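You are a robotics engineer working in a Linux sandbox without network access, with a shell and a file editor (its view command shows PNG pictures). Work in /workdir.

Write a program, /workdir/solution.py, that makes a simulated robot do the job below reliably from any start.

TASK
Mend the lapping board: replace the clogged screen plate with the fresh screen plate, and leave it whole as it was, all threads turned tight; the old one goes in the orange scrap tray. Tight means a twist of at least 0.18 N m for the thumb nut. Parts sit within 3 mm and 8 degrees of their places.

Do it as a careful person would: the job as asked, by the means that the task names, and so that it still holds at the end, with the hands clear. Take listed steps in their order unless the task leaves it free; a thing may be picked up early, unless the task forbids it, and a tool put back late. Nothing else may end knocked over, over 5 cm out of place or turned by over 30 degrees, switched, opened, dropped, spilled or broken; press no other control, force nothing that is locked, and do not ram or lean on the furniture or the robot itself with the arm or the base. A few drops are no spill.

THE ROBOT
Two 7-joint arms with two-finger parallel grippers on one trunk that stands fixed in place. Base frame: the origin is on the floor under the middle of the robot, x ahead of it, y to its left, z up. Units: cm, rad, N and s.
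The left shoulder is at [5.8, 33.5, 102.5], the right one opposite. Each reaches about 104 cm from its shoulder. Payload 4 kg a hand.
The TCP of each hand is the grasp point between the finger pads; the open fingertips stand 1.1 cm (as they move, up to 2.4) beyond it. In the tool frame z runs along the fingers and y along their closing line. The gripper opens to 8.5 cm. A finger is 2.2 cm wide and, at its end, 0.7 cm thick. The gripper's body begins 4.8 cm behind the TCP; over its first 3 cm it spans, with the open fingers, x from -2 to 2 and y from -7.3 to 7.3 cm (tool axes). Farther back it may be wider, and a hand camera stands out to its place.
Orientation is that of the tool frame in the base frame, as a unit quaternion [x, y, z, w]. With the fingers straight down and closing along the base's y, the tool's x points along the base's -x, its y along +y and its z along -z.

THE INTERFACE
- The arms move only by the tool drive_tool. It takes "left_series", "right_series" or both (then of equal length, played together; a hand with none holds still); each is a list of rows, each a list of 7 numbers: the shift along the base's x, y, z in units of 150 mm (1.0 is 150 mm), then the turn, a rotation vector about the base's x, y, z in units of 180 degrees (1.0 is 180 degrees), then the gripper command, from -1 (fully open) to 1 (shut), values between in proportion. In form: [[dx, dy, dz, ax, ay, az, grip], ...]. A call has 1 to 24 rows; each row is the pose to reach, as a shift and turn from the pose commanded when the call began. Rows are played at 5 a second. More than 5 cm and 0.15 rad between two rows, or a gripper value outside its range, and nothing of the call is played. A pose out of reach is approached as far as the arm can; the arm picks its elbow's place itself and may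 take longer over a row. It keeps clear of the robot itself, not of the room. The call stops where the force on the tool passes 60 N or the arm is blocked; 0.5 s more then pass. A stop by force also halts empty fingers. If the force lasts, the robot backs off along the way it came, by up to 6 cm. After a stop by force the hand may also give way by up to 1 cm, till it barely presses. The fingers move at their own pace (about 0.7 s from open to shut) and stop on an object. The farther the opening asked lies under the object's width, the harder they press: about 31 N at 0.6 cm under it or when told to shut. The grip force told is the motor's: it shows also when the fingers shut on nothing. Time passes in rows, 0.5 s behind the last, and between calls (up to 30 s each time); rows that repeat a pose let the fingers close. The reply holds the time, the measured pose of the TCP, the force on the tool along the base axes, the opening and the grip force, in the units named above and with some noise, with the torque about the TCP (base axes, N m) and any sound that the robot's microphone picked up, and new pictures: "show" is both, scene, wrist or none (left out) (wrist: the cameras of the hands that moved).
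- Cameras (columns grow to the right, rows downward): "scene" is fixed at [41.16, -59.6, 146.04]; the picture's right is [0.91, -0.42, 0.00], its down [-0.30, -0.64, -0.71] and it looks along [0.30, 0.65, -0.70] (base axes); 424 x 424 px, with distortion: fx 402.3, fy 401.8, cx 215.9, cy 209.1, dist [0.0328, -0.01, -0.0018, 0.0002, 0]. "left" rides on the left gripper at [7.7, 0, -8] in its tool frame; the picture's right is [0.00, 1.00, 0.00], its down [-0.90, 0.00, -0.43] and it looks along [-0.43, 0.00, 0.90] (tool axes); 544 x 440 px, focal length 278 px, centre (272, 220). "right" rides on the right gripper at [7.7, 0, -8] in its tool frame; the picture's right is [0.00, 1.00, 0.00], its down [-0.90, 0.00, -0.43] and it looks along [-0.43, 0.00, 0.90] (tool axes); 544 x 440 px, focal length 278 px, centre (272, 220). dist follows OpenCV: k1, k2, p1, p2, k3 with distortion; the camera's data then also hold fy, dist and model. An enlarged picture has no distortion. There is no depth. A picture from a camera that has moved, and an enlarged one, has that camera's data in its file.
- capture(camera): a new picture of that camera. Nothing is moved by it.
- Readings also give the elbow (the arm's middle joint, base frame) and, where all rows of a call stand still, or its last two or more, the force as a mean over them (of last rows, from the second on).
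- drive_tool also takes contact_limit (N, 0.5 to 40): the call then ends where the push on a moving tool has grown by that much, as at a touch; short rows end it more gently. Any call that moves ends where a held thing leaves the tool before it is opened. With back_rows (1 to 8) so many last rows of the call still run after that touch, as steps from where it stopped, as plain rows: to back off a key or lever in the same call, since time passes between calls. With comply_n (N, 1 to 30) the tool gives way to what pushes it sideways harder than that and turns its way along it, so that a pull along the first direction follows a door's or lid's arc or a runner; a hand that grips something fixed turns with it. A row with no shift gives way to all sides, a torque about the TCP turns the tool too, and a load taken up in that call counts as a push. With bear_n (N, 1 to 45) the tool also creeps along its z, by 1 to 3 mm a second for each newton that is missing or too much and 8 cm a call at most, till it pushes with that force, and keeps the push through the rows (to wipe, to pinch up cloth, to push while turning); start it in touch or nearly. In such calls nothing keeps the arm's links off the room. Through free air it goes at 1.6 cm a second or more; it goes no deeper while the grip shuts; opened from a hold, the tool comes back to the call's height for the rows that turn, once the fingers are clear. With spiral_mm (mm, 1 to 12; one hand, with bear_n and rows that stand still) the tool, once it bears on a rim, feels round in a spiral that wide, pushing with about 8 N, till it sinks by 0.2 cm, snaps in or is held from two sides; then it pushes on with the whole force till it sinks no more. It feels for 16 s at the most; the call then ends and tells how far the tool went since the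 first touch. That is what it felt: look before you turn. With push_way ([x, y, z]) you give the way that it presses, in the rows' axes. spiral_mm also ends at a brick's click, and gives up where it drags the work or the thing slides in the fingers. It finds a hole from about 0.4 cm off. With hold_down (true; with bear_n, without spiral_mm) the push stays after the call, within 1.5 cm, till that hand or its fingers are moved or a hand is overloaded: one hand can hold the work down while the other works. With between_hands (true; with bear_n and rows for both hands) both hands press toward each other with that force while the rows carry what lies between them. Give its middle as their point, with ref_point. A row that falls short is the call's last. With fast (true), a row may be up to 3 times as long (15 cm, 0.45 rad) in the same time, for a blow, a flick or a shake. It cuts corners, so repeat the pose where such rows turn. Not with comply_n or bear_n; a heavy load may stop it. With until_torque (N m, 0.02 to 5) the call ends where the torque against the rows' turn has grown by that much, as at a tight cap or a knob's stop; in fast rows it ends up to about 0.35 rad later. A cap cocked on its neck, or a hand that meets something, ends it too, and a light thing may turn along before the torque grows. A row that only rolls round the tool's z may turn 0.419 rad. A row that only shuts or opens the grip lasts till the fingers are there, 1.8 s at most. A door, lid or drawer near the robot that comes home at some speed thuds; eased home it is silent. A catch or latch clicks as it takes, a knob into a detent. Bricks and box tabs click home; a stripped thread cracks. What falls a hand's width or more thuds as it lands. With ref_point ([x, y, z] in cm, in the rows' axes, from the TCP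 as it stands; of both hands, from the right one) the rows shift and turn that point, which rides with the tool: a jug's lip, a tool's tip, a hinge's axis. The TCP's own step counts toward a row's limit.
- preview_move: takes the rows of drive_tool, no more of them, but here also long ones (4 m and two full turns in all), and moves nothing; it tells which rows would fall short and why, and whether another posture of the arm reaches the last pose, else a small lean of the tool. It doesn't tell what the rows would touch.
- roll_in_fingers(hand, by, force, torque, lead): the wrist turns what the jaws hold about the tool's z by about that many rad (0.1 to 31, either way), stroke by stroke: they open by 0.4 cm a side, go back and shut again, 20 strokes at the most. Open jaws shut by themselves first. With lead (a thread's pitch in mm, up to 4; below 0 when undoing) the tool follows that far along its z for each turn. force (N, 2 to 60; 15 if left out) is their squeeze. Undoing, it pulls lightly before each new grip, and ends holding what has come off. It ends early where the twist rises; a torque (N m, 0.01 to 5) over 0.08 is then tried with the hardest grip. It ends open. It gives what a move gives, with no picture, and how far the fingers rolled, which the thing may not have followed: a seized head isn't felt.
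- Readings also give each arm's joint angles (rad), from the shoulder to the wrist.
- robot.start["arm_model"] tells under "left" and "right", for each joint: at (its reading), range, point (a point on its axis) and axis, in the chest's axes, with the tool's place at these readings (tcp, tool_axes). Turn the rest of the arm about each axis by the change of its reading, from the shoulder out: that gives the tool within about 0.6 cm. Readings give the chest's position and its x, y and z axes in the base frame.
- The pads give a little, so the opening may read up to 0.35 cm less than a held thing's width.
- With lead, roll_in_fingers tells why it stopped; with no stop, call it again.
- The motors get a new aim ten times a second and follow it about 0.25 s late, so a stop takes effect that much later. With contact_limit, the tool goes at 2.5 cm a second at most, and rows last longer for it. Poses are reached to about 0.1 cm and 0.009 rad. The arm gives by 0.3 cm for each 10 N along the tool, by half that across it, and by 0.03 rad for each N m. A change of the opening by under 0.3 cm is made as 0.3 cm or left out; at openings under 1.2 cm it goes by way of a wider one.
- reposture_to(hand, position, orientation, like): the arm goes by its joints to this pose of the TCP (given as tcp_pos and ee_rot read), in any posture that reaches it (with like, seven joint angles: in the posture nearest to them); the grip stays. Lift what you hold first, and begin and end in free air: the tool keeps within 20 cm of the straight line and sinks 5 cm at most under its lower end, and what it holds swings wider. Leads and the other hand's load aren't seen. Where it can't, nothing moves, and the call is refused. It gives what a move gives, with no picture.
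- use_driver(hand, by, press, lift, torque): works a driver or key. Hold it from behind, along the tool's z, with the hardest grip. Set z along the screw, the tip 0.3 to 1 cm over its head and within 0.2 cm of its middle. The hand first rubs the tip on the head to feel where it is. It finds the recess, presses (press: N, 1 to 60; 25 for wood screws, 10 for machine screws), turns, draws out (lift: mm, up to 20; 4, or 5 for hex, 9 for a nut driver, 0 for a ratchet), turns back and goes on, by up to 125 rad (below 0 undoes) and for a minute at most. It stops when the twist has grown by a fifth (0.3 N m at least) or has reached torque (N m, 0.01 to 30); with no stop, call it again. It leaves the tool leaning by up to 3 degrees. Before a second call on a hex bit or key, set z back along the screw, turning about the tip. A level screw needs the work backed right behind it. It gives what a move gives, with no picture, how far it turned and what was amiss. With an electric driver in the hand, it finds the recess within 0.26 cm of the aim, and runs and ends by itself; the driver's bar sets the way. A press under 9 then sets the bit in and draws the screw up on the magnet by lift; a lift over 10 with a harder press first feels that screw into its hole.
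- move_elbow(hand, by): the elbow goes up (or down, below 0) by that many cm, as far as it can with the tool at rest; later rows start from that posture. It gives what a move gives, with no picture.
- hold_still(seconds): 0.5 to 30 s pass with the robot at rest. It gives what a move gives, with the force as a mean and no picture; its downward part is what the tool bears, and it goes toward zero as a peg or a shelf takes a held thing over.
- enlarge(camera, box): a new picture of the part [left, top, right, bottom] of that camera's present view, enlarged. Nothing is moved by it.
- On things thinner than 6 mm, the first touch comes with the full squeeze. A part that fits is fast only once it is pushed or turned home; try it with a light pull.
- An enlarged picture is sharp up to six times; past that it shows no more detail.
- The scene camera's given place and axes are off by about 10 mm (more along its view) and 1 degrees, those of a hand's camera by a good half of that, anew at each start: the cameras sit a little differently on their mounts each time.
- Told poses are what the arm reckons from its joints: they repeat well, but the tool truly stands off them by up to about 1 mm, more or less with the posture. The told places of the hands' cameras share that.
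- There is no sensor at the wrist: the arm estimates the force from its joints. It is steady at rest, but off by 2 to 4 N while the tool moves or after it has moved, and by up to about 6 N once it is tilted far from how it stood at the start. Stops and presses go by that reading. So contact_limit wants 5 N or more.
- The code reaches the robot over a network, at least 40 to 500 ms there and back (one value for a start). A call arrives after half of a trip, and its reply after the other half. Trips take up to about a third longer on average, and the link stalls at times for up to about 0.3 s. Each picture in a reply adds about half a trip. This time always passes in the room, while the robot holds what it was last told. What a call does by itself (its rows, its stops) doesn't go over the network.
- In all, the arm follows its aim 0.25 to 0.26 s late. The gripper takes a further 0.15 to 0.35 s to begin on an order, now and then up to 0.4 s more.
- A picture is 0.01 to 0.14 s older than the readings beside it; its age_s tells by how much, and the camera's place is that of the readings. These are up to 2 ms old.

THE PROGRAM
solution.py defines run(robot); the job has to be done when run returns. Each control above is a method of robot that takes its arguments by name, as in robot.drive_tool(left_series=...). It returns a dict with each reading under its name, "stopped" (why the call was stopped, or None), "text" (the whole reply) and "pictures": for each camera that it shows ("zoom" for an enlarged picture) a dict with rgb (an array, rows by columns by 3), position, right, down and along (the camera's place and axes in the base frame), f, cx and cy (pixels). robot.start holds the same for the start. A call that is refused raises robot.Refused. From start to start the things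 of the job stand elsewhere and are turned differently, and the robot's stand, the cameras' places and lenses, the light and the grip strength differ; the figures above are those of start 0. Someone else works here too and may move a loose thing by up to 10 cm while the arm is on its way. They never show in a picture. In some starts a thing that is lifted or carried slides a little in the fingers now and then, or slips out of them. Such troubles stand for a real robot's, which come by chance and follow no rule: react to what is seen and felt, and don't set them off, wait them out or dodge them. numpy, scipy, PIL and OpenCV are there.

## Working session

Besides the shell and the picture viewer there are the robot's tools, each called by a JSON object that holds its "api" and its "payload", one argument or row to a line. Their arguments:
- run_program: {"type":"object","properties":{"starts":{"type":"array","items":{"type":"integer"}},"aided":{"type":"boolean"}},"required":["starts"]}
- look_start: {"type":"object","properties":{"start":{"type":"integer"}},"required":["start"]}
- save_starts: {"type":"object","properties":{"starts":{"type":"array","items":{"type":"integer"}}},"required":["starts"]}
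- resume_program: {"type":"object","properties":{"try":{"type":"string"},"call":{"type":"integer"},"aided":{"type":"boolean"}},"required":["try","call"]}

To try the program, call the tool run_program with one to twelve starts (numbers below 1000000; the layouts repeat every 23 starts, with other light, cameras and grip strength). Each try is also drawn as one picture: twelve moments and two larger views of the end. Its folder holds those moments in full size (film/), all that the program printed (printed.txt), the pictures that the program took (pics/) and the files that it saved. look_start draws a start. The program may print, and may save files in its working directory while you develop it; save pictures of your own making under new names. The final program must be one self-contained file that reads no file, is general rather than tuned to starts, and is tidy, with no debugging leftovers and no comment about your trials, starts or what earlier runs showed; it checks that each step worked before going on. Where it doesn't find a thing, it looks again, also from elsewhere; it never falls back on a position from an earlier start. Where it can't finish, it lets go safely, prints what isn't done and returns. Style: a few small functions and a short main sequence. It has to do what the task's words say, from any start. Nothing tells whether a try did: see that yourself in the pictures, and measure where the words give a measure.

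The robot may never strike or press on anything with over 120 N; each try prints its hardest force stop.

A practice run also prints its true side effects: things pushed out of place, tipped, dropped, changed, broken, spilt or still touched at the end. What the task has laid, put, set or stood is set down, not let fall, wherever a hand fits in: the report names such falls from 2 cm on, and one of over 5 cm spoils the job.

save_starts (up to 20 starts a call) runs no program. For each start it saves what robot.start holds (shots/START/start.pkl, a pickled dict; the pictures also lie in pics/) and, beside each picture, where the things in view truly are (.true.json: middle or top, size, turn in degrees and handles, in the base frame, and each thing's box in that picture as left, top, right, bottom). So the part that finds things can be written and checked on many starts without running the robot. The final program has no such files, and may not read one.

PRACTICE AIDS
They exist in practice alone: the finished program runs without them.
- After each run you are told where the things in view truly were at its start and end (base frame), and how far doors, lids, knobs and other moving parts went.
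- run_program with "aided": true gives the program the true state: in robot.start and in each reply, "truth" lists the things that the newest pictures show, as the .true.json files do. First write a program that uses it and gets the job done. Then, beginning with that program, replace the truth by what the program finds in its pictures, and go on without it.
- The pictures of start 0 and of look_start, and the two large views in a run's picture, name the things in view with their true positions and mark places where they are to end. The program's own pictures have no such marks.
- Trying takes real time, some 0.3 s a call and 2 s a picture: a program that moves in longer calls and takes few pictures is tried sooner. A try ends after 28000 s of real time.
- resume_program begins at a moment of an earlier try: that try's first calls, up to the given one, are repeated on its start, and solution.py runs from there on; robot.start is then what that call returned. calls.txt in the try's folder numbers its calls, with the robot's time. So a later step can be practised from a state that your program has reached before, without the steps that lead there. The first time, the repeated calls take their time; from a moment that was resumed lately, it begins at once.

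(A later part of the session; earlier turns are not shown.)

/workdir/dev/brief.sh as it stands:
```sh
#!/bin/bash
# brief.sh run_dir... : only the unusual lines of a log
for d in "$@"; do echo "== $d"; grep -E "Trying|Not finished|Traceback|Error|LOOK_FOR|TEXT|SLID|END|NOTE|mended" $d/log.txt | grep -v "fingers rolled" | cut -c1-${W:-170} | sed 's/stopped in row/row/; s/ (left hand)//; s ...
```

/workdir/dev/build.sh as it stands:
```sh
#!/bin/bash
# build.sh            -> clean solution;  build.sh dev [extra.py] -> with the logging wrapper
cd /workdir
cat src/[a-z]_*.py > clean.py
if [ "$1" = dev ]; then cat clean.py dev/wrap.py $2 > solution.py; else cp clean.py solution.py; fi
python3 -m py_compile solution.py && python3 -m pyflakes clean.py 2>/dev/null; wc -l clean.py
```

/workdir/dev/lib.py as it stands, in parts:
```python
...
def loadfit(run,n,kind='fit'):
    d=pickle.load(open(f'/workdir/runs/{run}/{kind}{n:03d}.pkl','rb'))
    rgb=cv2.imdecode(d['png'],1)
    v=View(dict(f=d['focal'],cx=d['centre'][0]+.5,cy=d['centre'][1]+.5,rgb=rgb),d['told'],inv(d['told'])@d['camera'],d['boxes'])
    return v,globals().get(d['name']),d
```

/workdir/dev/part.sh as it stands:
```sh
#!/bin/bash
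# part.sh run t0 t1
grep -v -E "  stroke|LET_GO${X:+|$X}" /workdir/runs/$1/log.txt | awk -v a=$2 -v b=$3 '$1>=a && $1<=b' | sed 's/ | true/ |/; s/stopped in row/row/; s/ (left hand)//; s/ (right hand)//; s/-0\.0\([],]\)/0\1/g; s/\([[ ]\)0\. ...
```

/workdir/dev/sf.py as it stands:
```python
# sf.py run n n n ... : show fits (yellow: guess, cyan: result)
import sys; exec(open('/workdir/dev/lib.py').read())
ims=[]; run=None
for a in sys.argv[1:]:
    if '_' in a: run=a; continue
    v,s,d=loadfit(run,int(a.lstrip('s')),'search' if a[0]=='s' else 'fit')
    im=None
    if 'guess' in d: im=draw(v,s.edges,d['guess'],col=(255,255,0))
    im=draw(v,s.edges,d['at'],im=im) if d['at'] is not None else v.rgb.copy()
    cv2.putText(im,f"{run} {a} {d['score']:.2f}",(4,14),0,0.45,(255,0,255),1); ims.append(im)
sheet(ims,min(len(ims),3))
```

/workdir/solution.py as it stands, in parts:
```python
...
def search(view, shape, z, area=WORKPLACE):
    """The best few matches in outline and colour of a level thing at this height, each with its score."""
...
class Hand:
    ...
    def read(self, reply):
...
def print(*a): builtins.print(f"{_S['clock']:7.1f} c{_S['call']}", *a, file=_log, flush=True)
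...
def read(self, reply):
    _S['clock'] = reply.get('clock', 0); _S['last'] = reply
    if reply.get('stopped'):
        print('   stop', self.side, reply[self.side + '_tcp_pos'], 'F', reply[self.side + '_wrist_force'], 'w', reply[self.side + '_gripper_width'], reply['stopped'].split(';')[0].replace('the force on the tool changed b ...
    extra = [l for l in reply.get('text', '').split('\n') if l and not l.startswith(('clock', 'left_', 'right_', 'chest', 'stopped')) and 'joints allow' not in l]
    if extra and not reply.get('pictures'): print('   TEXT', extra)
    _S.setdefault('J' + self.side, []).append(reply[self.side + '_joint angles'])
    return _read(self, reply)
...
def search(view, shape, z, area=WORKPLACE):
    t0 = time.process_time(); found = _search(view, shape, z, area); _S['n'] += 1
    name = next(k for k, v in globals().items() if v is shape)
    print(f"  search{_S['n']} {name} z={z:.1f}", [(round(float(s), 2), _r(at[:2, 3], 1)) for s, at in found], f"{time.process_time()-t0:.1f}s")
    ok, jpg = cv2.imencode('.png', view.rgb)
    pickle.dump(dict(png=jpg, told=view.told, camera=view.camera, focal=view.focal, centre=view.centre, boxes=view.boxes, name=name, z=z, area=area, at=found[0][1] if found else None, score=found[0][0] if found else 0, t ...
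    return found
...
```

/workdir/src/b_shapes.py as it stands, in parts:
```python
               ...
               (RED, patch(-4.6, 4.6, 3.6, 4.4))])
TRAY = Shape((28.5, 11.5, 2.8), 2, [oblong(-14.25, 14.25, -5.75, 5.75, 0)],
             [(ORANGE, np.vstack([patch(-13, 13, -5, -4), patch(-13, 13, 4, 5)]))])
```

```bash
cd /workdir && sed -i 's/\[oblong(-14.25, 14.25, -5.75, 5.75, 0)\]/[oblong(-13.9, 13.9, -5.5, 5.5, 0)]/' src/b_shapes.py && grep -n "TRAY = " src/b_shapes.py && cat > /tmp/t.py <<'EOF'
exec(open('/workdir/dev/lib.py').read())
for run in ('020_start71',):
    for n in range(1,13):
        v,s,d=loadfit(run,n,'search')
        if d['name']=='TRAY': print(n,round(d['score'],2),[(round(float(a),2),np.round(b[:2,3],1).tolist()) for a,b in search(v,TRAY,76.8)])
EOF
python3 /tmp/t.py; rm -rf src_021; cp -r src src_021; dev/build.sh dev; grep -c "NOTE fault" solution.py
```

```text
113:TRAY = Shape((28.5, 11.5, 2.8), 2, [oblong(-13.9, 13.9, -5.5, 5.5, 0)],
5 0.67 [(0.67, [69.6, -14.7]), (0.16, [81.3, -14.7]), (0.16, [57.8, -14.3]), (0.14, [63.5, -24.6])]
6 0 []
7 0.44 [(0.45, [68.9, -14.3]), (0.16, [62.8, -24.3]), (0.14, [57.1, -13.6])]
8 0.37 [(0.39, [68.1, -13.6]), (0.14, [55.3, -13.2])]
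1195 clean.py
0
```

{"api": "run_program", "payload": {
  "starts": [95,97,99,100,101,103,104,106,110,112],
  "aided": false
}}

```text
start 95: the program ran to its end; ended at 1647 s after 947 calls; force stops 0; side effects: none; picture: runs/022_start95/film.png
truly, at the start (base frame, cm): lapping board middle [67.7, 7.4, 77.5], turned -102.0 degrees; fresh screen plate middle [71.5, 34.2, 75.6], turned -12.0 degrees; guide fence middle [67.7, 7.4, 78.0], turned -102.0 degrees; screen clamp middle [69.9, 17.2, 77.6], turned -102.0 degrees; nylon collar middle [69.9, 17.2, 79.4], turned -102.0 degrees; screen clamp middle [65.6, -2.3, 77.6], turned -102.0 degrees; nylon collar middle [65.6, -2.3, 79.4], turned -102.0 degrees; thumb nut middle [69.9, 17.2, 80.5], turned -102.0 degrees; thumb nut middle [65.6, -2.3, 80.5], turned -102.0 degrees; clogged screen plate middle [67.7, 7.4, 76.6], turned -102.0 degrees; orange scrap tray top [69.5, -20.0, 74.4], turned -90.0 degrees; wax band pattern middle [64.9, -38.7, 76.3], turned -90.0 degrees; scrap tray middle [69.5, -20.0, 75.4], turned -90.0 degrees; wax signet pattern middle [69.5, -38.7, 76.4], turned -90.0 degrees; wax band pattern middle [64.9, -42.9, 76.3], turned -90.0 degrees; wax signet pattern middle [69.5, -42.9, 76.4], turned -90.0 degrees
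truly, at the end (base frame, cm): lapping board middle [67.7, 7.4, 77.5], turned -102.0 degrees; fresh screen plate middle [67.7, 7.4, 76.6], turned -102.0 degrees; guide fence middle [57.2, 12.9, 74.5], turned 75.0 degrees; screen clamp middle [69.8, 17.3, 77.6], turned -102.0 degrees; nylon collar middle [62.0, 28.4, 74.4], turned -98.0 degrees; screen clamp middle [65.5, -2.4, 77.6], turned -103.0 degrees; nylon collar middle [65.6, -10.1, 74.4], turned -111.0 degrees; thumb nut middle [70.0, 26.0, 74.7], turned 52.0 degrees; thumb nut middle [56.0, -6.6, 74.7], turned 9.0 degrees; clogged screen plate middle [69.6, -20.1, 74.8], turned -180.0 degrees; orange scrap tray top [69.5, -20.0, 74.4], turned -90.0 degrees; plate rest middle [71.7, 34.3, 74.6], turned -102.0 degrees; scrap tray middle [69.5, -20.0, 75.4], turned -90.0 degrees

start 97: the program ran to its end; ended at 1795 s after 969 calls; force stops 0; side effects: none; picture: runs/022_start97/film.png
truly, at the start (base frame, cm): lapping board middle [67.8, -2.3, 77.5], turned -95.0 degrees; fresh screen plate middle [68.4, 24.8, 75.6], turned -5.0 degrees; guide fence middle [67.8, -2.3, 78.0], turned -95.0 degrees; screen clamp middle [68.8, 7.7, 77.6], turned -95.0 degrees; nylon collar middle [68.8, 7.7, 79.4], turned -95.0 degrees; screen clamp middle [66.9, -12.2, 77.6], turned -95.0 degrees; nylon collar middle [66.9, -12.2, 79.4], turned -95.0 degrees; thumb nut middle [68.8, 7.7, 80.5], turned -95.0 degrees; thumb nut middle [66.9, -12.2, 80.5], turned -95.0 degrees; clogged screen plate middle [67.8, -2.3, 76.6], turned -95.0 degrees; orange scrap tray top [69.5, -30.0, 74.4], turned -90.0 degrees; plate rest middle [68.4, 24.8, 74.6], turned -95.0 degrees
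truly, at the end (base frame, cm): lapping board middle [67.8, -2.3, 77.5], turned -95.0 degrees; fresh screen plate middle [67.9, -2.2, 76.6], turned -95.0 degrees; guide fence middle [67.8, -2.3, 78.0], turned -95.0 degrees; screen clamp middle [68.7, 7.8, 77.6], turned -96.0 degrees; nylon collar middle [68.7, 7.6, 79.4], turned -89.0 degrees; screen clamp middle [66.8, -12.3, 77.6], turned -95.0 degrees; nylon collar middle [66.9, -12.1, 79.4], turned -87.0 degrees; thumb nut middle [68.8, 7.7, 80.5], turned 30.0 degrees; thumb nut middle [66.9, -12.2, 80.5], turned 43.0 degrees; clogged screen plate middle [69.4, -30.0, 74.8], turned 0.0 degrees; orange scrap tray top [69.5, -30.0, 74.4], turned -90.0 degrees; wax signet pattern middle [69.5, -48.7, 76.4], turned -90.0 degrees; scrap tray middle [69.5, -30.0, 75.4], turned -90.0 degrees; pattern block middle [69.5, -55.0, 74.8], turned -90.0 degrees; wax bezel pattern middle [74.1, -48.7, 76.6], turned -90.0 degrees; plate rest middle [68.4, 24.9, 74.6], turned -95.0 degrees

start 99: the program ran to its end; ended at 1536 s after 905 calls; force stops 0; side effects: none; picture: runs/022_start99/film.png
truly, at the start (base frame, cm): lapping board middle [68.0, 19.8, 77.5], turned -100.0 degrees; fresh screen plate middle [75.8, 38.0, 75.6], turned -10.0 degrees; guide fence middle [68.0, 19.8, 78.0], turned -100.0 degrees; screen clamp middle [69.8, 29.6, 77.6], turned -100.0 degrees; nylon collar middle [69.8, 29.6, 79.4], turned -100.0 degrees; screen clamp middle [66.3, 9.9, 77.6], turned -100.0 degrees; nylon collar middle [66.3, 9.9, 79.4], turned -100.0 degrees; thumb nut middle [69.8, 29.6, 80.5], turned -100.0 degrees; thumb nut middle [66.3, 9.9, 80.5], turned -100.0 degrees; clogged screen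 plate middle [68.0, 19.8, 76.6], turned -100.0 degrees; orange scrap tray top [73.2, -9.1, 74.4], turned 83.0 degrees; scrap tray middle [73.2, -9.1, 75.4], turned 83.0 degrees; wax band pattern middle [64.9, -38.7, 76.3], turned -90.0 degrees; wax signet pattern middle [69.5, -38.7, 76.4], turned -90.0 degrees; wax band pattern middle [64.9, -42.9, 76.3], turned -90.0 degrees; wax bezel pattern middle [74.1, -38.7, 76.6], turned -90.0 degrees
truly, at the end (base frame, cm): lapping board middle [68.0, 19.8, 77.5], turned -100.0 degrees; fresh screen plate middle [68.0, 19.8, 76.6], turned -100.0 degrees; guide fence middle [54.3, 20.5, 74.5], turned -90.0 degrees; screen clamp middle [69.8, 29.7, 77.6], turned -101.0 degrees; nylon collar middle [53.1, 37.4, 74.4], turned -81.0 degrees; screen clamp middle [66.3, 9.9, 77.6], turned -100.0 degrees; nylon collar middle [64.0, 2.5, 74.4], turned -104.0 degrees; thumb nut middle [59.5, 40.5, 74.7], turned 56.0 degrees; thumb nut middle [56.4, 3.0, 74.7], turned 68.0 degrees; clogged screen plate middle [73.3, -9.1, 74.8], turned -8.0 degrees; orange scrap tray top [73.3, -9.2, 74.4], turned 83.0 degrees; wax band pattern middle [64.9, -42.9, 76.3], turned -90.0 degrees; wax band pattern middle [64.9, -38.7, 76.3], turned -90.0 degrees; wax band pattern middle [64.9, -47.1, 76.3], turned -90.0 degrees; wax band pattern middle [64.9, -51.3, 76.3], turned -90.0 degrees; wax signet pattern middle [69.5, -42.9, 76.4], turned -90.0 degrees

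start 100: the program ran to its end; ended at 1604 s after 834 calls; force stops 0; side effects: none; picture: runs/022_start100/film.png
truly, at the start (base frame, cm): lapping board middle [58.8, 6.4, 77.5], turned -94.0 degrees; fresh screen plate middle [63.9, 25.4, 75.6], turned -3.0 degrees; guide fence middle [58.8, 6.4, 78.0], turned -94.0 degrees; screen clamp middle [59.5, 16.4, 77.6], turned -94.0 degrees; nylon collar middle [59.5, 16.4, 79.4], turned -94.0 degrees; screen clamp middle [58.1, -3.6, 77.6], turned -94.0 degrees; nylon collar middle [58.1, -3.6, 79.4], turned -94.0 degrees; thumb nut middle [59.5, 16.4, 80.5], turned -94.0 degrees; thumb nut middle [58.1, -3.6, 80.5], turned -94.0 degrees; clogged screen plate middle [58.8, 6.4, 76.6], turned -94.0 degrees; orange scrap tray top [69.5, -20.0, 74.4], turned -90.0 degrees; scrap tray middle [69.5, -20.0, 75.4], turned -90.0 degrees; plate rest middle [63.9, 25.4, 74.6], turned -93.0 degrees; wax band pattern middle [64.9, -38.7, 76.3], turned -90.0 degrees
truly, at the end (base frame, cm): lapping board middle [58.8, 6.4, 77.5], turned -94.0 degrees; fresh screen plate middle [58.8, 6.4, 76.6], turned -94.0 degrees; guide fence middle [71.6, 7.9, 74.9], turned -98.0 degrees; screen clamp middle [59.5, 16.4, 77.6], turned -94.0 degrees; nylon collar middle [65.5, 34.5, 74.4], turned -89.0 degrees; screen clamp middle [58.1, -3.6, 77.6], turned -94.0 degrees; nylon collar middle [66.0, -8.5, 74.4], turned -85.0 degrees; thumb nut middle [59.5, 35.0, 74.7], turned 62.0 degrees; thumb nut middle [55.6, -9.9, 74.7], turned 67.0 degrees; clogged screen plate middle [69.4, -19.9, 74.8], turned 180.0 degrees; orange scrap tray top [69.5, -20.0, 74.4], turned -90.0 degrees; wax band pattern middle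 [64.9, -42.9, 76.3], turned -90.0 degrees; wax band pattern middle [64.9, -38.7, 76.3], turned -90.0 degrees; wax signet pattern middle [69.5, -38.7, 76.4], turned -90.0 degrees; plate rest middle [64.0, 25.5, 74.6], turned -93.0 degrees; pattern block middle [69.5, -45.0, 74.8], turned -90.0 degrees

start 101: the program ran to its end; ended at 1166 s after 509 calls; force stops 0; side effects: none; picture: runs/022_start101/film.png
truly, at the start (base frame, cm): lapping board middle [69.8, -2.7, 77.5], turned -96.0 degrees; fresh screen plate middle [70.7, 24.3, 75.6], turned -6.0 degrees; guide fence middle [69.8, -2.7, 78.0], turned -96.0 degrees; screen clamp middle [70.9, 7.2, 77.6], turned -96.0 degrees; nylon collar middle [70.9, 7.2, 79.4], turned -96.0 degrees; screen clamp middle [68.8, -12.7, 77.6], turned -96.0 degrees; nylon collar middle [68.8, -12.7, 79.4], turned -96.0 degrees; thumb nut middle [70.9, 7.2, 80.5], turned -96.0 degrees; thumb nut middle [68.8, -12.7, 80.5], turned -96.0 degrees; clogged screen plate middle [69.8, -2.7, 76.6], turned -96.0 degrees; orange scrap tray top [69.5, -25.0, 74.4], turned -90.0 degrees; wax band pattern middle [64.9, -43.7, 76.3], turned -90.0 degrees; scrap tray middle [69.5, -25.0, 75.4], turned -90.0 degrees; wax band pattern middle [64.9, -47.9, 76.3], turned -90.0 degrees; wax signet pattern middle [69.5, -43.7, 76.4], turned -90.0 degrees; wax signet pattern middle [69.5, -47.9, 76.4], turned -90.0 degrees
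truly, at the end (base frame, cm): lapping board middle [69.8, -2.7, 77.5], turned -96.0 degrees; fresh screen plate middle [69.9, -2.7, 76.6], turned -96.0 degrees; guide fence middle [69.9, -2.8, 78.0], turned -96.0 degrees; screen clamp middle [70.9, 7.3, 77.6], turned -96.0 degrees; nylon collar middle [70.9, 7.3, 79.4], turned -91.0 degrees; screen clamp middle [68.8, -12.7, 77.6], turned -96.0 degrees; nylon collar middle [68.7, -12.7, 79.4], turned -91.0 degrees; thumb nut middle [70.9, 7.2, 80.5], turned 11.0 degrees; thumb nut middle [68.8, -12.7, 80.5], turned 44.0 degrees; clogged screen plate middle [69.4, -25.0, 74.8], turned 180.0 degrees; orange scrap tray top [69.5, -25.0, 74.4], turned -90.0 degrees; scrap tray middle [69.5, -25.0, 75.4], turned -90.0 degrees; plate rest middle [70.7, 24.4, 74.6], turned -96.0 degrees

start 103: the program ran to its end; ended at 1716 s after 925 calls; force stops 0; side effects: none; picture: runs/022_start103/film.png
truly, at the start (base frame, cm): lapping board middle [66.8, 11.4, 77.5], turned -108.0 degrees; fresh screen plate middle [73.3, 37.6, 75.6], turned -18.0 degrees; guide fence middle [66.8, 11.4, 78.0], turned -108.0 degrees; screen clamp middle [69.9, 20.9, 77.6], turned -108.0 degrees; nylon collar middle [69.9, 20.9, 79.4], turned -108.0 degrees; screen clamp middle [63.7, 1.8, 77.6], turned -108.0 degrees; nylon collar middle [63.7, 1.8, 79.4], turned -108.0 degrees; thumb nut middle [69.9, 20.9, 80.5], turned -108.0 degrees; thumb nut middle [63.7, 1.8, 80.5], turned -108.0 degrees; clogged screen plate middle [66.8, 11.4, 76.6], turned -108.0 degrees; orange scrap tray top [69.5, -20.0, 74.4], turned -90.0 degrees; scrap tray middle [69.5, -20.0, 75.4], turned -90.0 degrees
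truly, at the end (base frame, cm): lapping board middle [66.8, 11.4, 77.5], turned -108.0 degrees; fresh screen plate middle [66.9, 11.4, 76.6], turned -108.0 degrees; guide fence middle [56.7, 17.4, 74.5], turned 75.0 degrees; screen clamp middle [69.9, 20.9, 77.6], turned -109.0 degrees; nylon collar middle [63.1, 33.5, 74.4], turned -89.0 degrees; screen clamp middle [63.7, 1.8, 77.6], turned -109.0 degrees; nylon collar middle [53.1, 0.9, 74.4], turned -112.0 degrees; thumb nut middle [69.9, 30.1, 74.7], turned -4.0 degrees; thumb nut middle [57.0, -6.5, 74.7], turned 52.0 degrees; clogged screen plate middle [69.5, -20.1, 74.8], turned 180.0 degrees; orange scrap tray top [69.5, -20.0, 74.4], turned -90.0 degrees; wax band pattern middle [64.9, -42.9, 76.3], turned -90.0 degrees; wax band pattern middle [64.9, -38.7, 76.3], turned -90.0 degrees; wax band pattern middle [64.9, -47.1, 76.3], turned -90.0 degrees; wax signet pattern middle [69.5, -42.9, 76.4], turned -90.0 degrees; wax signet pattern middle [69.5, -38.7, 76.4], turned -90.0 degrees

start 104: the program ran to its end; ended at 1272 s after 513 calls; force stops 0; side effects: none; picture: runs/022_start104/film.png
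truly, at the start (base frame, cm): lapping board middle [71.5, 11.3, 77.5], turned -107.0 degrees; fresh screen plate middle [77.6, 37.7, 75.6], turned -17.0 degrees; guide fence middle [71.5, 11.3, 78.0], turned -107.0 degrees; screen clamp middle [74.5, 20.9, 77.6], turned -107.0 degrees; nylon collar middle [74.5, 20.9, 79.4], turned -107.0 degrees; screen clamp middle [68.6, 1.8, 77.6], turned -107.0 degrees; nylon collar middle [68.6, 1.8, 79.4], turned -107.0 degrees; thumb nut middle [74.5, 20.9, 80.5], turned -107.0 degrees; thumb nut middle [68.6, 1.8, 80.5], turned -107.0 degrees; clogged screen plate middle [71.5, 11.3, 76.6], turned -107.0 degrees; orange scrap tray top [69.5, -20.0, 74.4], turned -90.0 degrees; scrap tray middle [69.5, -20.0, 75.4], turned -90.0 degrees; wax band pattern middle [64.9, -38.7, 76.3], turned -90.0 degrees; wax signet pattern middle [69.5, -38.7, 76.4], turned -90.0 degrees; wax band pattern middle [64.9, -42.9, 76.3], turned -90.0 degrees; wax bezel pattern middle [74.1, -38.7, 76.6], turned -90.0 degrees
truly, at the end (base frame, cm): lapping board middle [71.5, 11.3, 77.5], turned -107.0 degrees; fresh screen plate middle [71.5, 11.2, 76.6], turned -107.0 degrees; guide fence middle [71.6, 11.3, 78.0], turned -107.0 degrees; screen clamp middle [74.5, 20.9, 77.6], turned -107.0 degrees; nylon collar middle [74.5, 20.8, 79.4], turned -107.0 degrees; screen clamp middle [68.6, 1.7, 77.6], turned -107.0 degrees; nylon collar middle [68.6, 1.7, 79.4], turned -107.0 degrees; thumb nut middle [74.5, 20.9, 80.5], turned -23.0 degrees; thumb nut middle [68.6, 1.8, 80.5], turned 36.0 degrees; clogged screen plate middle [69.4, -19.9, 74.8], turned -179.0 degrees; orange scrap tray top [69.6, -20.0, 74.4], turned -90.0 degrees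; wax band pattern middle [64.9, -38.7, 76.3], turned -90.0 degrees; wax signet pattern middle [69.5, -38.7, 76.4], turned -90.0 degrees; pattern block middle [69.5, -45.0, 74.8], turned -90.0 degrees; wax bezel pattern middle [74.1, -42.9, 76.6], turned -90.0 degrees; wax bezel pattern middle [74.1, -38.7, 76.6], turned -90.0 degrees

start 106: the program ran to its end; ended at 1492 s after 692 calls; force stops 0; side effects: none; picture: runs/022_start106/film.png
truly, at the start (base frame, cm): lapping board middle [69.9, 1.9, 77.5], turned -85.0 degrees; fresh screen plate middle [65.4, 28.6, 75.6], turned 5.0 degrees; guide fence middle [69.9, 1.9, 78.0], turned -85.0 degrees; screen clamp middle [68.9, 11.9, 77.6], turned -85.0 degrees; nylon collar middle [68.9, 11.9, 79.4], turned -85.0 degrees; screen clamp middle [70.8, -8.1, 77.6], turned -85.0 degrees; nylon collar middle [70.8, -8.1, 79.4], turned -85.0 degrees; thumb nut middle [68.9, 11.9, 80.5], turned -85.0 degrees; thumb nut middle [70.8, -8.1, 80.5], turned -85.0 degrees; clogged screen plate middle [69.9, 1.9, 76.6], turned -85.0 degrees; orange scrap tray top [69.5, -20.0, 74.4], turned -90.0 degrees; plate rest middle [65.4, 28.6, 74.6], turned -85.0 degrees; wax band pattern middle [64.9, -38.7, 76.3], turned -90.0 degrees; scrap tray middle [69.5, -20.0, 75.4], turned -90.0 degrees
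truly, at the end (base frame, cm): lapping board middle [69.9, 1.9, 77.5], turned -85.0 degrees; fresh screen plate middle [69.9, 1.9, 76.6], turned -85.0 degrees; guide fence middle [69.9, 1.8, 78.0], turned -85.0 degrees; screen clamp middle [68.9, 11.9, 77.6], turned -85.0 degrees; nylon collar middle [60.5, 18.4, 74.4], turned -58.0 degrees; screen clamp middle [70.8, -8.1, 77.6], turned -85.0 degrees; nylon collar middle [70.7, -8.1, 79.4], turned -91.0 degrees; thumb nut middle [67.5, 21.4, 74.7], turned -127.0 degrees; thumb nut middle [70.8, -8.1, 80.5], turned 69.0 degrees; clogged screen plate middle [69.0, -20.1, 74.8], turned 180.0 degrees; plate rest middle [65.4, 28.5, 74.6], turned -85.0 degrees; scrap tray middle [69.5, -20.0, 75.4], turned -90.0 degrees

start 110: the program ran to its end; ended at 1277 s after 547 calls; force stops 0; side effects: none; picture: runs/022_start110/film.png
truly, at the start (base frame, cm): lapping board middle [69.2, 2.2, 77.5], turned -105.0 degrees; fresh screen plate middle [74.2, 28.8, 75.6], turned -15.0 degrees; guide fence middle [69.2, 2.2, 78.0], turned -105.0 degrees; screen clamp middle [71.8, 11.9, 77.6], turned -105.0 degrees; nylon collar middle [71.8, 11.9, 79.4], turned -105.0 degrees; screen clamp middle [66.6, -7.4, 77.6], turned -105.0 degrees; nylon collar middle [66.6, -7.4, 79.4], turned -105.0 degrees; thumb nut middle [71.8, 11.9, 80.5], turned -105.0 degrees; thumb nut middle [66.6, -7.4, 80.5], turned -105.0 degrees; clogged screen plate middle [69.2, 2.2, 76.6], turned -105.0 degrees; orange scrap tray top [69.5, -20.0, 74.4], turned -90.0 degrees; wax band pattern middle [64.9, -38.7, 76.3], turned -90.0 degrees; scrap tray middle [69.5, -20.0, 75.4], turned -90.0 degrees; wax signet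 pattern middle [69.5, -38.7, 76.4], turned -90.0 degrees; wax band pattern middle [64.9, -42.9, 76.3], turned -90.0 degrees; wax signet pattern middle [69.5, -42.9, 76.4], turned -90.0 degrees
truly, at the end (base frame, cm): lapping board middle [69.2, 2.2, 77.5], turned -105.0 degrees; fresh screen plate middle [69.2, 2.2, 76.6], turned 75.0 degrees; guide fence middle [69.3, 2.1, 78.0], turned -105.0 degrees; screen clamp middle [71.7, 11.9, 77.6], turned -105.0 degrees; nylon collar middle [71.7, 11.9, 79.4], turned -137.0 degrees; screen clamp middle [66.7, -7.5, 77.6], turned -105.0 degrees; nylon collar middle [66.6, -7.5, 79.4], turned -99.0 degrees; thumb nut middle [71.8, 11.9, 80.5], turned -11.0 degrees; thumb nut middle [66.7, -7.4, 80.5], turned 28.0 degrees; clogged screen plate middle [69.9, -20.0, 74.8], turned -180.0 degrees; orange scrap tray top [69.6, -20.0, 74.4], turned -90.0 degrees; wax band pattern middle [64.9, -38.7, 76.3], turned -90.0 degrees; wax signet pattern middle [69.5, -38.7, 76.4], turned -90.0 degrees; pattern block middle [69.5, -45.0, 74.8], turned -90.0 degrees; wax bezel pattern middle [74.1, -38.7, 76.6], turned -90.0 degrees; plate rest middle [74.3, 28.9, 74.6], turned -105.0 degrees

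start 112: the program ran to its end; ended at 584 s after 193 calls; force stops 0; side effects: none; picture: runs/022_start112/film.png
truly, at the start (base frame, cm): lapping board middle [67.8, -8.6, 77.5], turned -92.0 degrees; fresh screen plate middle [66.7, 18.4, 75.6], turned -2.0 degrees; guide fence middle [67.8, -8.6, 78.0], turned -92.0 degrees; screen clamp middle [68.1, 1.4, 77.6], turned -92.0 degrees; nylon collar middle [68.1, 1.4, 79.4], turned -92.0 degrees; screen clamp middle [67.4, -18.6, 77.6], turned -92.0 degrees; nylon collar middle [67.4, -18.6, 79.4], turned -92.0 degrees; thumb nut middle [68.1, 1.4, 80.5], turned -92.0 degrees; thumb nut middle [67.4, -18.6, 80.5], turned -92.0 degrees; clogged screen plate middle [67.8, -8.6, 76.6], turned -92.0 degrees; orange scrap tray top [69.5, -30.0, 74.4], turned -90.0 degrees; wax band pattern middle [64.9, -48.7, 76.3], turned -90.0 degrees; wax band pattern middle [64.9, -52.9, 76.3], turned -90.0 degrees; wax signet pattern middle [69.5, -48.7, 76.4], turned -90.0 degrees; scrap tray middle [69.5, -30.0, 75.4], turned -90.0 degrees; wax signet pattern middle [69.5, -52.9, 76.4], turned -90.0 degrees
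truly, at the end (base frame, cm): lapping board middle [67.8, -8.6, 77.5], turned -92.0 degrees; fresh screen plate middle [66.7, 18.4, 75.6], turned -2.0 degrees; guide fence middle [52.2, -49.5, 74.5], turned -90.0 degrees; screen clamp middle [68.1, 1.4, 77.6], turned -92.0 degrees; nylon collar middle [66.5, 10.0, 74.4], turned -104.0 degrees; screen clamp middle [67.4, -18.6, 77.6], turned -92.0 degrees; nylon collar middle [57.9, -43.1, 74.4], turned -83.0 degrees; thumb nut middle [60.5, 9.5, 74.7], turned 14.0 degrees; thumb nut middle [67.4, -41.1, 74.7], turned 68.0 degrees; clogged screen plate middle [67.8, -8.6, 76.6], turned -92.0 degrees; orange scrap tray top [69.5, -30.0, 74.4], turned -90.0 degrees; wax band pattern middle [64.9, -48.7, 76.3], turned -90.0 degrees; wax band pattern middle [64.9, -52.9, 76.3], turned -90.0 degrees; wax band pattern middle [64.9, -57.1, 76.3], turned -90.0 degrees; wax signet pattern middle [69.5, -48.7, 76.4], turned -90.0 degrees; wax signet pattern middle [69.5, -52.9, 76.4], turned -90.0 degrees
```

```bash
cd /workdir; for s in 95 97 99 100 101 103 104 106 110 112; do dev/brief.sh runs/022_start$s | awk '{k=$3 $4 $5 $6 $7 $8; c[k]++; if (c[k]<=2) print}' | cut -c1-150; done
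```

```text
== runs/022_start95
  463.6 c188 Trying again: the screen clamp has left the fingers.
  464.8 c189 LOOK_FOR ['screen clamp']
  581.5 c258 SLID clogged screen plate hand-frame [0.35, 0.05, -0.63] [0.0, 3.9, 0.3]
  763.4 c371 LOOK_FOR ['screen clamp']
  790.6 c388 Trying again: the screen clamp has left the fingers.
 1642.0 c945 Not finished: the parts do not stay on the board.
 1647.5 c947 END cpu 107
== runs/022_start97
  701.3 c345 LOOK_FOR ['screen clamp']
  773.6 c395 SLID guide fence hand-frame [0.08, 0.01, -0.54] [0.0, -4.3, -0.2]
  783.9 c401 LOOK_FOR ['screen clamp']
 1340.2 c784 Trying again: the guide fence has left the fingers.
 1341.3 c785 LOOK_FOR ['guide fence']
 1790.7 c967 Not finished: the parts do not stay on the board.
 1795.3 c969 END cpu 97
== runs/022_start99
  685.1 c331 LOOK_FOR ['screen clamp']
  773.3 c391 LOOK_FOR ['screen clamp']
 1531.1 c903 Not finished: the parts do not stay on the board.
 1535.9 c905 END cpu 95
== runs/022_start100
  469.2 c187 Trying again: the screen clamp has left the fingers.
  470.5 c188 LOOK_FOR ['screen clamp']
  790.9 c368 LOOK_FOR ['screen clamp']
  831.5 c393 SLID screen clamp hand-frame [0.04, 0.01, -0.43] [-0.0, 0.8, -0.2]
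  929.5 c450 SLID screen clamp hand-frame [0.05, 0.0, -0.45] [0.0, 0.8, -0.0]
  981.1 c480 SLID guide fence hand-frame [0.08, 0.01, -0.38] [-0.0, -3.6, -0.1]
 1179.8 c596 Trying again: the guide fence has left the fingers.
 1181.3 c597 LOOK_FOR ['guide fence']
 1241.5 c627 Trying again: the fingers met something above the guide fence.
 1250.6 c631 Trying again: the guide fence was not where it was expected.
 1250.6 c631 LOOK_FOR ['guide fence']
 1348.6 c683 Trying again: the screen clamp has left the fingers.
 1401.4 c720 Trying again: the screen clamp does not sit true.
 1456.9 c756 Trying again: the guide fence lies amiss in the fingers.
 1475.7 c765 Trying again: the guide fence lies amiss in the fingers.
 1597.0 c831 Not finished: a guide fence is not on the board.
 1603.9 c834 END cpu 109
== runs/022_start101
 1160.5 c507 The board is mended.
 1165.8 c509 END cpu 35
== runs/022_start103
  646.9 c279 SLID screen clamp hand-frame [-0.0, -0.0, -0.2] [0.0, 0.8, 0.5]
  744.2 c338 LOOK_FOR ['screen clamp']
  835.5 c393 LOOK_FOR ['screen clamp']
 1190.0 c612 Trying again: the guide fence has left the fingers.
 1191.3 c613 LOOK_FOR ['guide fence']
 1710.6 c923 Not finished: the parts do not stay on the board.
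 1716.4 c925 END cpu 103
== runs/022_start104
  807.3 c346 Trying again: the nylon collar has left the fingers.
  808.6 c347 LOOK_FOR ['nylon collar']
 1265.9 c511 The board is mended.
 1272.2 c513 END cpu 42
== runs/022_start106
  649.7 c303 Trying again: the fingers have not got the screen clamp.
  654.9 c307 Trying again: the screen clamp was not where it was expected.
  654.9 c307 LOOK_FOR ['screen clamp']
 1333.7 c597 Trying again: the guide fence would not come up.
 1355.6 c611 Trying again: the guide fence would not come up.
 1484.5 c689 Not finished: a guide fence could not be taken off.
 1491.9 c692 END cpu 49
== runs/022_start110
  461.8 c173 Trying again: the guide fence stopped short of its place.
  780.5 c355 Trying again: the guide fence does not sit true.
 1271.4 c545 The board is mended.
 1277.2 c547 END cpu 39
== runs/022_start112
  531.2 c174 Trying again: the guide fence stopped short of its place.
  559.1 c184 Trying again: the guide fence stopped short of its place.
  564.0 c185 Not finished: there is no room on the table for the guide fence.
  583.6 c193 END cpu 21
```

```bash
cd /workdir && for s in 95 97 99 100 101 103 104 106 110; do echo == $s; awk '/MOUNT \[.guide fence/{f=1;n++} f&&n<=2&&/ (CLAMP|BOARD) /{print} /PARK|LET_GO/{f=0}' runs/022_start$s/log.txt | cut -c1-130 | head -7; done
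```

```text
== 95
  744.1 c358   fit97 BOARD 0.91 [67.7, 7.42, 75.2] [-102.3, 0.0, 0.0] d=[0.1, 0.0, 0.0] [0.0, 0.0, 0.0] 
  744.1 c359   fit98 CLAMP 0.00 [69.83, 17.19, 78.2] [-12.3, 0.0, 0.0] d=[0.0, 0.0, 0.0] [0.0, 0.0, 0.0] 
  860.0 c434   fit149 BOARD 0.92 [67.7, 7.42, 75.2] [-102.3, 0.0, 0.0] d=[0.01, -0.13, 0.0] [0.0, 0.0, 0.1] 
  860.0 c435   fit150 CLAMP 0.00 [69.83, 17.19, 78.2] [-12.3, 0.0, 0.0] d=[0.0, -0.0, 0.0] [0.0, 0.0, 0.0] 
== 97
  682.1 c331   fit77 BOARD 0.94 [67.75, -2.17, 75.2] [-95.3, 0.0, 0.0] d=[0.03, 0.04, 0.0] [0.0, 0.0, 0.1] 
  682.1 c332   fit78 CLAMP 0.67 [68.64, 7.81, 78.2] [-5.6, 0.0, 0.0] d=[-0.03, 0.03, 0.0] [0.0, 0.0, -0.3] 
  682.1 c333   fit79 CLAMP 0.00 [66.83, -12.13, 78.2] [-5.3, 0.0, 0.0] d=[0.0, 0.0, 0.0] [0.0, 0.0, 0.0] 
  768.7 c390   fit110 BOARD 0.94 [67.73, -2.17, 75.2] [-95.2, 0.0, 0.0] d=[0.16, 0.04, 0.0] [0.0, 0.0, 0.1] 
  768.7 c391   fit111 CLAMP 0.69 [68.63, 7.83, 78.2] [-5.5, 0.0, 0.0] d=[-0.01, 0.04, 0.0] [0.0, 0.0, -0.3] 
  768.7 c392   fit112 CLAMP 0.00 [66.83, -12.13, 78.2] [-5.2, 0.0, 0.0] d=[0.0, 0.0, 0.0] [0.0, 0.0, 0.0] 
== 99
  666.0 c317   fit77 BOARD 0.89 [68.06, 19.84, 75.2] [-100.5, 0.0, 0.0] d=[-0.04, -0.05, 0.0] [0.0, 0.0, -0.2] 
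  666.0 c318   fit78 CLAMP 0.71 [69.92, 29.73, 78.2] [-11.0, 0.0, 0.0] d=[0.03, 0.06, 0.0] [0.0, 0.0, -0.5] 
  666.0 c319   fit79 CLAMP 0.00 [66.23, 10.01, 78.2] [-10.5, 0.0, 0.0] d=[0.0, 0.0, 0.0] [0.0, 0.0, -0.0] 
  753.9 c377   fit110 BOARD 0.88 [68.05, 19.89, 75.2] [-100.4, 0.0, 0.0] d=[-0.08, -0.07, 0.0] [0.0, 0.0, -0.1] 
  753.9 c378   fit111 CLAMP 0.72 [69.89, 29.78, 78.2] [-10.8, 0.0, 0.0] d=[0.02, 0.06, 0.0] [0.0, 0.0, -0.4] 
  753.9 c379   fit112 CLAMP 0.00 [66.23, 10.05, 78.2] [-10.4, 0.0, 0.0] d=[0.0, 0.0, 0.0] [0.0, 0.0, -0.0] 
== 100
  769.4 c354   fit97 BOARD 0.93 [58.74, 6.43, 75.2] [-94.2, 0.0, 0.0] d=[-0.01, -0.08, 0.0] [0.0, 0.0, -0.2] 
  769.4 c355   fit98 CLAMP 0.66 [59.5, 16.41, 78.2] [-4.3, 0.0, 0.0] d=[0.03, 0.01, 0.0] [0.0, 0.0, -0.1] 
  769.4 c356   fit99 CLAMP 0.00 [58.01, -3.54, 78.2] [-4.2, 0.0, 0.0] d=[-0.0, 0.0, 0.0] [0.0, 0.0, -0.0] 
  870.5 c413   fit130 BOARD 0.94 [58.74, 6.44, 75.2] [-94.1, 0.0, 0.0] d=[0.11, -0.04, 0.0] [0.0, 0.0, -0.2] 
  870.5 c414   fit131 CLAMP 0.69 [59.48, 16.44, 78.2] [-4.3, 0.0, 0.0] d=[0.01, 0.02, 0.0] [0.0, 0.0, -0.2] 
  870.5 c415   fit132 CLAMP 0.00 [58.02, -3.53, 78.2] [-4.1, 0.0, 0.0] d=[0.0, 0.0, 0.0] [0.0, 0.0, -0.0] 
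== 101
  714.7 c334   fit77 BOARD 0.73 [69.82, -2.64, 75.2] [-96.4, 0.0, 0.0] d=[-0.03, -0.06, 0.0] [0.0, 0.0, -0.0] 
  714.7 c335   fit78 CLAMP 0.74 [70.94, 7.36, 78.2] [-6.2, 0.0, 0.0] d=[-0.01, 0.07, 0.0] [0.0, 0.0, 0.2] 
  714.7 c336   fit79 CLAMP 0.67 [68.66, -12.64, 78.2] [-6.7, 0.0, 0.0] d=[-0.03, -0.07, 0.0] [0.0, 0.0, -0.2] 
== 103
  724.8 c326   fit77 BOARD 0.91 [66.87, 11.44, 75.2] [-108.5, 0.0, 0.0] d=[-0.1, -0.07, 0.0] [0.0, 0.0, 0.2] 
  724.8 c327   fit78 CLAMP 0.00 [70.04, 20.92, 78.2] [-18.5, 0.0, 0.0] d=[0.0, 0.0, 0.0] [0.0, 0.0, 0.0] 
  815.7 c381   fit109 BOARD 0.91 [66.9, 11.43, 75.2] [-108.6, 0.0, 0.0] d=[-0.12, 0.13, 0.0] [0.0, 0.0, -0.0] 
  815.7 c382   fit110 CLAMP 0.00 [70.08, 20.91, 78.2] [-18.6, 0.0, 0.0] d=[-0.0, 0.0, 0.0] [0.0, 0.0, 0.0] 
== 104
  759.6 c320   fit77 BOARD 0.75 [71.62, 11.27, 75.2] [-107.2, 0.0, 0.0] d=[-0.0, 0.13, 0.0] [0.0, 0.0, 0.2] 
  759.6 c321   fit78 CLAMP 0.82 [74.5, 20.86, 78.2] [-17.2, 0.0, 0.0] d=[-0.09, 0.02, 0.0] [0.0, 0.0, -0.1] 
  759.6 c322   fit79 CLAMP 0.76 [68.55, 1.71, 78.2] [-17.1, 0.0, 0.0] d=[-0.11, -0.04, 0.0] [0.0, 0.0, 0.1] 
== 106
  729.8 c353   fit96 BOARD 0.78 [69.97, 1.9, 75.2] [-84.6, 0.0, 0.0] d=[0.01, 0.11, 0.0] [0.0, 0.0, 0.3] 
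  729.8 c354   fit97 CLAMP 0.70 [68.96, 11.9, 78.2] [5.7, 0.0, 0.0] d=[-0.07, 0.05, 0.0] [0.0, 0.0, 0.3] 
  729.8 c355   fit98 CLAMP 0.74 [70.91, -8.1, 78.2] [5.1, 0.0, 0.0] d=[0.01, -0.04, 0.0] [0.0, 0.0, -0.3] 
== 110
  761.5 c341   fit78 BOARD 0.68 [69.25, 2.16, 75.2] [-104.7, 0.0, 0.0] d=[0.26, 0.03, 0.0] [0.0, 0.0, 0.3] 
  761.5 c342   fit79 CLAMP 0.68 [71.76, 11.92, 78.2] [-15.1, 0.0, 0.0] d=[-0.05, 0.08, 0.0] [0.0, 0.0, -0.4] 
  761.5 c343   fit80 CLAMP 0.74 [66.68, -7.57, 78.2] [-15.0, 0.0, 0.0] d=[-0.02, -0.06, 0.0] [0.0, 0.0, -0.3] 
  782.5 c357   fit84 BOARD 0.84 [69.29, 2.16, 75.2] [-104.8, 0.0, 0.0] d=[0.46, 0.04, 0.0] [0.0, 0.0, -0.1] 
  801.4 c368   fit87 BOARD 0.71 [69.23, 2.1, 75.2] [-104.8, 0.0, 0.0] d=[0.07, -0.04, 0.0] [0.0, 0.0, -0.0] 
  801.4 c369   fit88 CLAMP 0.71 [71.77, 11.9, 78.2] [-15.1, 0.0, 0.0] d=[-0.05, 0.12, 0.0] [0.0, 0.0, -0.2] 
  801.4 c370   fit89 CLAMP 0.79 [66.7, -7.59, 78.2] [-15.2, 0.0, 0.0] d=[0.04, -0.02, 0.0] [0.0, 0.0, -0.4] 
```

```bash
cd /workdir && python3 dev/sf.py 022_start95 97 98 022_start101 77 022_start99 77 79 022_start110 78
```

```text
(no output)
```

View /workdir/m.png

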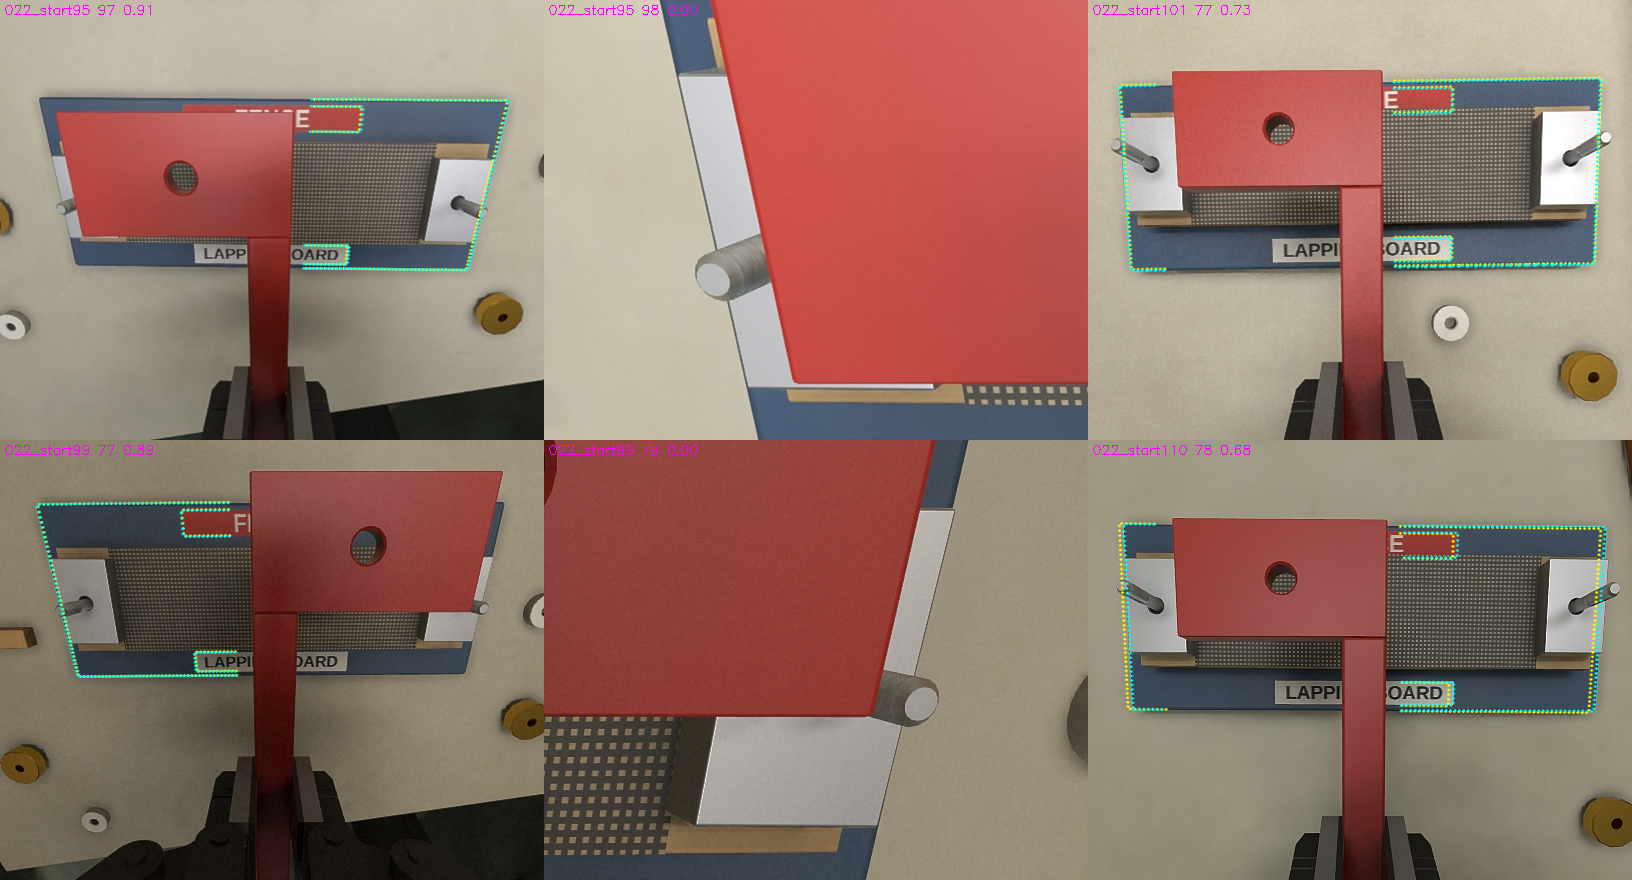

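```bash
cd /workdir && dev/part.sh 022_start106 1130 1360 | grep -vE "stroke|\* |LET_GO" | cut -c1-170 | awk '!(/fit/ && prev==$2 && ++k>2) {print} {if (prev!=$2) k=0; prev=$2}' | head -70
```

```text
 1136.7 c518    stop right [70.75,-8.07,82.27] F [-0.9,0.4,0.3] w 4.33 the twist at the wrist rose to the torque asked for
 1148.7 c519    stop right [70.72,-8.08,82.26] F [1.2,0.4,1.0] w 4.22 the twist at the wrist rose to the torque asked for
 1151.3 c522   fit140 BOARD 0.91 [69.8,1.93,75.2] [-84.9,0,0] d=[0.02,-0.03,0] [0,0,0] 
 1151.3 c523   fit141 NUT 0.73 [70.73,-8.03,81.24] [5.1,0,0] d=[0.03,-0.01,-0.06] [0,0,0] 
 1151.3 c523 STRAY_PART []
 1159.0 c527   search15 CLAMP z=75.7 [(0.45,[68.5,8.6])] 0.3s
 1159.0 c527   search16 CLAMP z=78.2 [(0.53,[68.6,11.9])] 0.3s
 1161.5 c529   fit142 CLAMP 0.85 [68.63,9.13,76.64] [5.3,0,0] d=[0.14,0.49,0.94] [0,0,-0.1] 
 1163.2 c531   fit145 CLAMP 0.75 [68.52,9.33,76.09] [5.4,0,0] d=[-0.09,0,0] [0,0,0] 
 1163.2 c531   fit146 CLAMP 0.76 [68.61,9.33,76.09] [5.4,0,0] d=[0,0,0] [0,0,0] 
 1163.2 c531   fit149 CLAMP 0.72 [68.61,9.32,76.72] [5.3,0,-10.5] d=[-0.01,0,0] [0,0,-0.1] 
 1163.2 c531 PARK ['thumb nut']
 1163.2 c531 UNSCREW ['thumb nut']
 1163.2 c531 DRAW_NEAR []
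 1168.1 c533   fit159 BOARD 0.88 [69.95,1.88,75.2] [-84.7,0,0] d=[0.07,0.14,0] [0,0,0.2] 
 1168.1 c534   fit160 NUT 0.65 [68.98,11.87,81.27] [5.3,0,0] d=[-0.03,0.05,-0.03] [0,0,0] 
 1272.8 c554 TAKE ['thumb nut','[0,0,-0.97] [0,0,0]']
 1272.8 c555   fit161 NUT 0.65 [68.99,11.82,82.92] [-44.9,1.0,0.1] d=[0.05,0.01,-0.14] [0,1.1,0] 
 1272.8 c555   -> left [68.95,11.85,84.03] [-44.9,-0.1,0.1] w 2.81 gf 33.6 stretch 67.9
 1274.2 c556   spot thumb nut [67.5,21.5,75.5] [157.5,0,0]
 1280.8 c559   fit162 NUT 0.70 [67.47,21.51,83.64] [157.5,1.0,0.3] d=[0.06,0.01,-0.16] [0,0.9,0] 
 1289.7 c563    stop left [67.51,21.45,76.52] F [-1.2,0.1,1.5] w 2.81 row 23: contact
 1290.9 c564   -> [67.51,21.46,76.51] [157.5,0.1,0.3]
 1293.8 c567   fit163 NUT 0.74 [67.53,21.42,75.5] [157.5,0,0] d=[-0.03,0.02,0] [0,0,0] 
 1293.8 c567 PARK ['nylon collar']
 1293.8 c567   plan nylon collar left [0,0,1.68] [150.0,0,0] 0.1s
 1295.6 c569   fit164 BOARD 0.88 [69.93,1.88,75.2] [-84.7,0,0] d=[0,-0.01,0] [0,0,0] 
 1295.6 c570   fit165 COLLAR 0.80 [68.96,11.8,79.8] [5.3,0,0] d=[-0.04,-0.03,0] [0,0,0] 
 1302.2 c574 TAKE ['nylon collar','[0.01,0,-1.63] [-150.0,0,0]']
 1302.2 c575   fit166 COLLAR 0.64 [68.85,11.83,79.63] [5.3,1.1,-0.1] d=[-0.1,0.05,-0.17] [0,1.1,0] 
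 1302.2 c575   -> left [68.97,11.79,81.43] [155.3,0,0.1] w 2.09 gf 33.7 stretch 67.5
 1305.0 c576   spot nylon collar [60.5,18.5,74.8] [7.5,0,0]
 1306.6 c578   fit167 COLLAR 0.68 [60.35,18.55,82.8] [7.6,-2.4,0.3] d=[-0.12,0.06,-0.18] [0,-2.4,0] 
 1313.4 c580    stop left [60.54,18.45,76.44] F [-1.1,-0.6,1.2] w 2.09 row 24: contact
 1314.6 c581   -> [60.54,18.45,76.43] [157.6,0.1,0.1]
 1317.5 c584   fit168 COLLAR 0.70 [60.5,18.47,74.8] [7.6,0,0] d=[-0.02,0.02,0] [0,0,0] 
 1317.5 c584 PARK ['guide fence']
 1317.5 c584   plan guide fence left [1.68,2.2,1.01] [180.0,20.1,0] 0.0s
 1320.6 c586   fit169 BOARD 0.83 [69.84,1.82,75.2] [-84.8,0,0] d=[0.04,-0.1,0] [0,0,-0.1] 
 1320.6 c587   fit170 FENCE 0.61 [69.95,1.79,79.0] [-84.8,0,0] d=[0.04,0.11,0] [0,0,0] 
 1330.3 c593 TAKE ['guide fence','[1.9,2.2,-0.36] [180.0,20.1,0]']
 1330.3 c594   fit171 FENCE 0.63 [69.94,1.89,78.86] [-84.8,-0.1,0] d=[-0.09,-0.02,-0.14] [0,-0.1,0.2] 
 1330.3 c594   -> left [72.3,0.34,79.99] [95.0,20.1,0] w 1.22 gf 34.0 stretch 69.6
 1331.8 c595    stop left [72.3,0.34,79.99] F [-1.0,0.1,1.0] w 1.22 row 4: contact
 1333.7 c597   -> [72.3,0.34,79.67] [95.1,20.3,0]
 1333.7 c597 Trying again: the guide fence would not come up.
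 1333.7 c597 PARK ['guide fence']
 1333.7 c597   plan guide fence left [-2.97,2.2,0.95] [0,-11.5,0] 0.0s
 1342.3 c601   fit172 FENCE 0.73 [70.01,1.89,78.98] [-84.6,-0.3,0] d=[-0.09,0.05,0] [0,0,0.3] 
 1351.7 c607 TAKE ['guide fence','[2.69,-2.2,-1.49] [0,11.5,0]']
 1351.7 c608   fit173 FENCE 0.72 [70.01,1.78,78.83] [-84.6,0.3,0] d=[0.1,0,-0.19] [0,1.1,-0.1] 
 1351.7 c608   -> left [71.91,5.02,79.89] [-84.5,-12.3,0] w 1.22 gf 33.6 stretch 69.5
 1353.3 c609    stop left [71.89,5.02,79.91] F [-2.7,-0.5,0.7] w 1.22 row 4: contact
 1355.6 c611   -> [71.89,5.03,79.89] [-84.7,-12.1,0]
 1355.6 c611 Trying again: the guide fence would not come up.
 1355.6 c611 PARK ['guide fence']
 1355.6 c611   plan guide fence right [-1.16,2.2,0.99] [0,34.4,0] 0.0s
```

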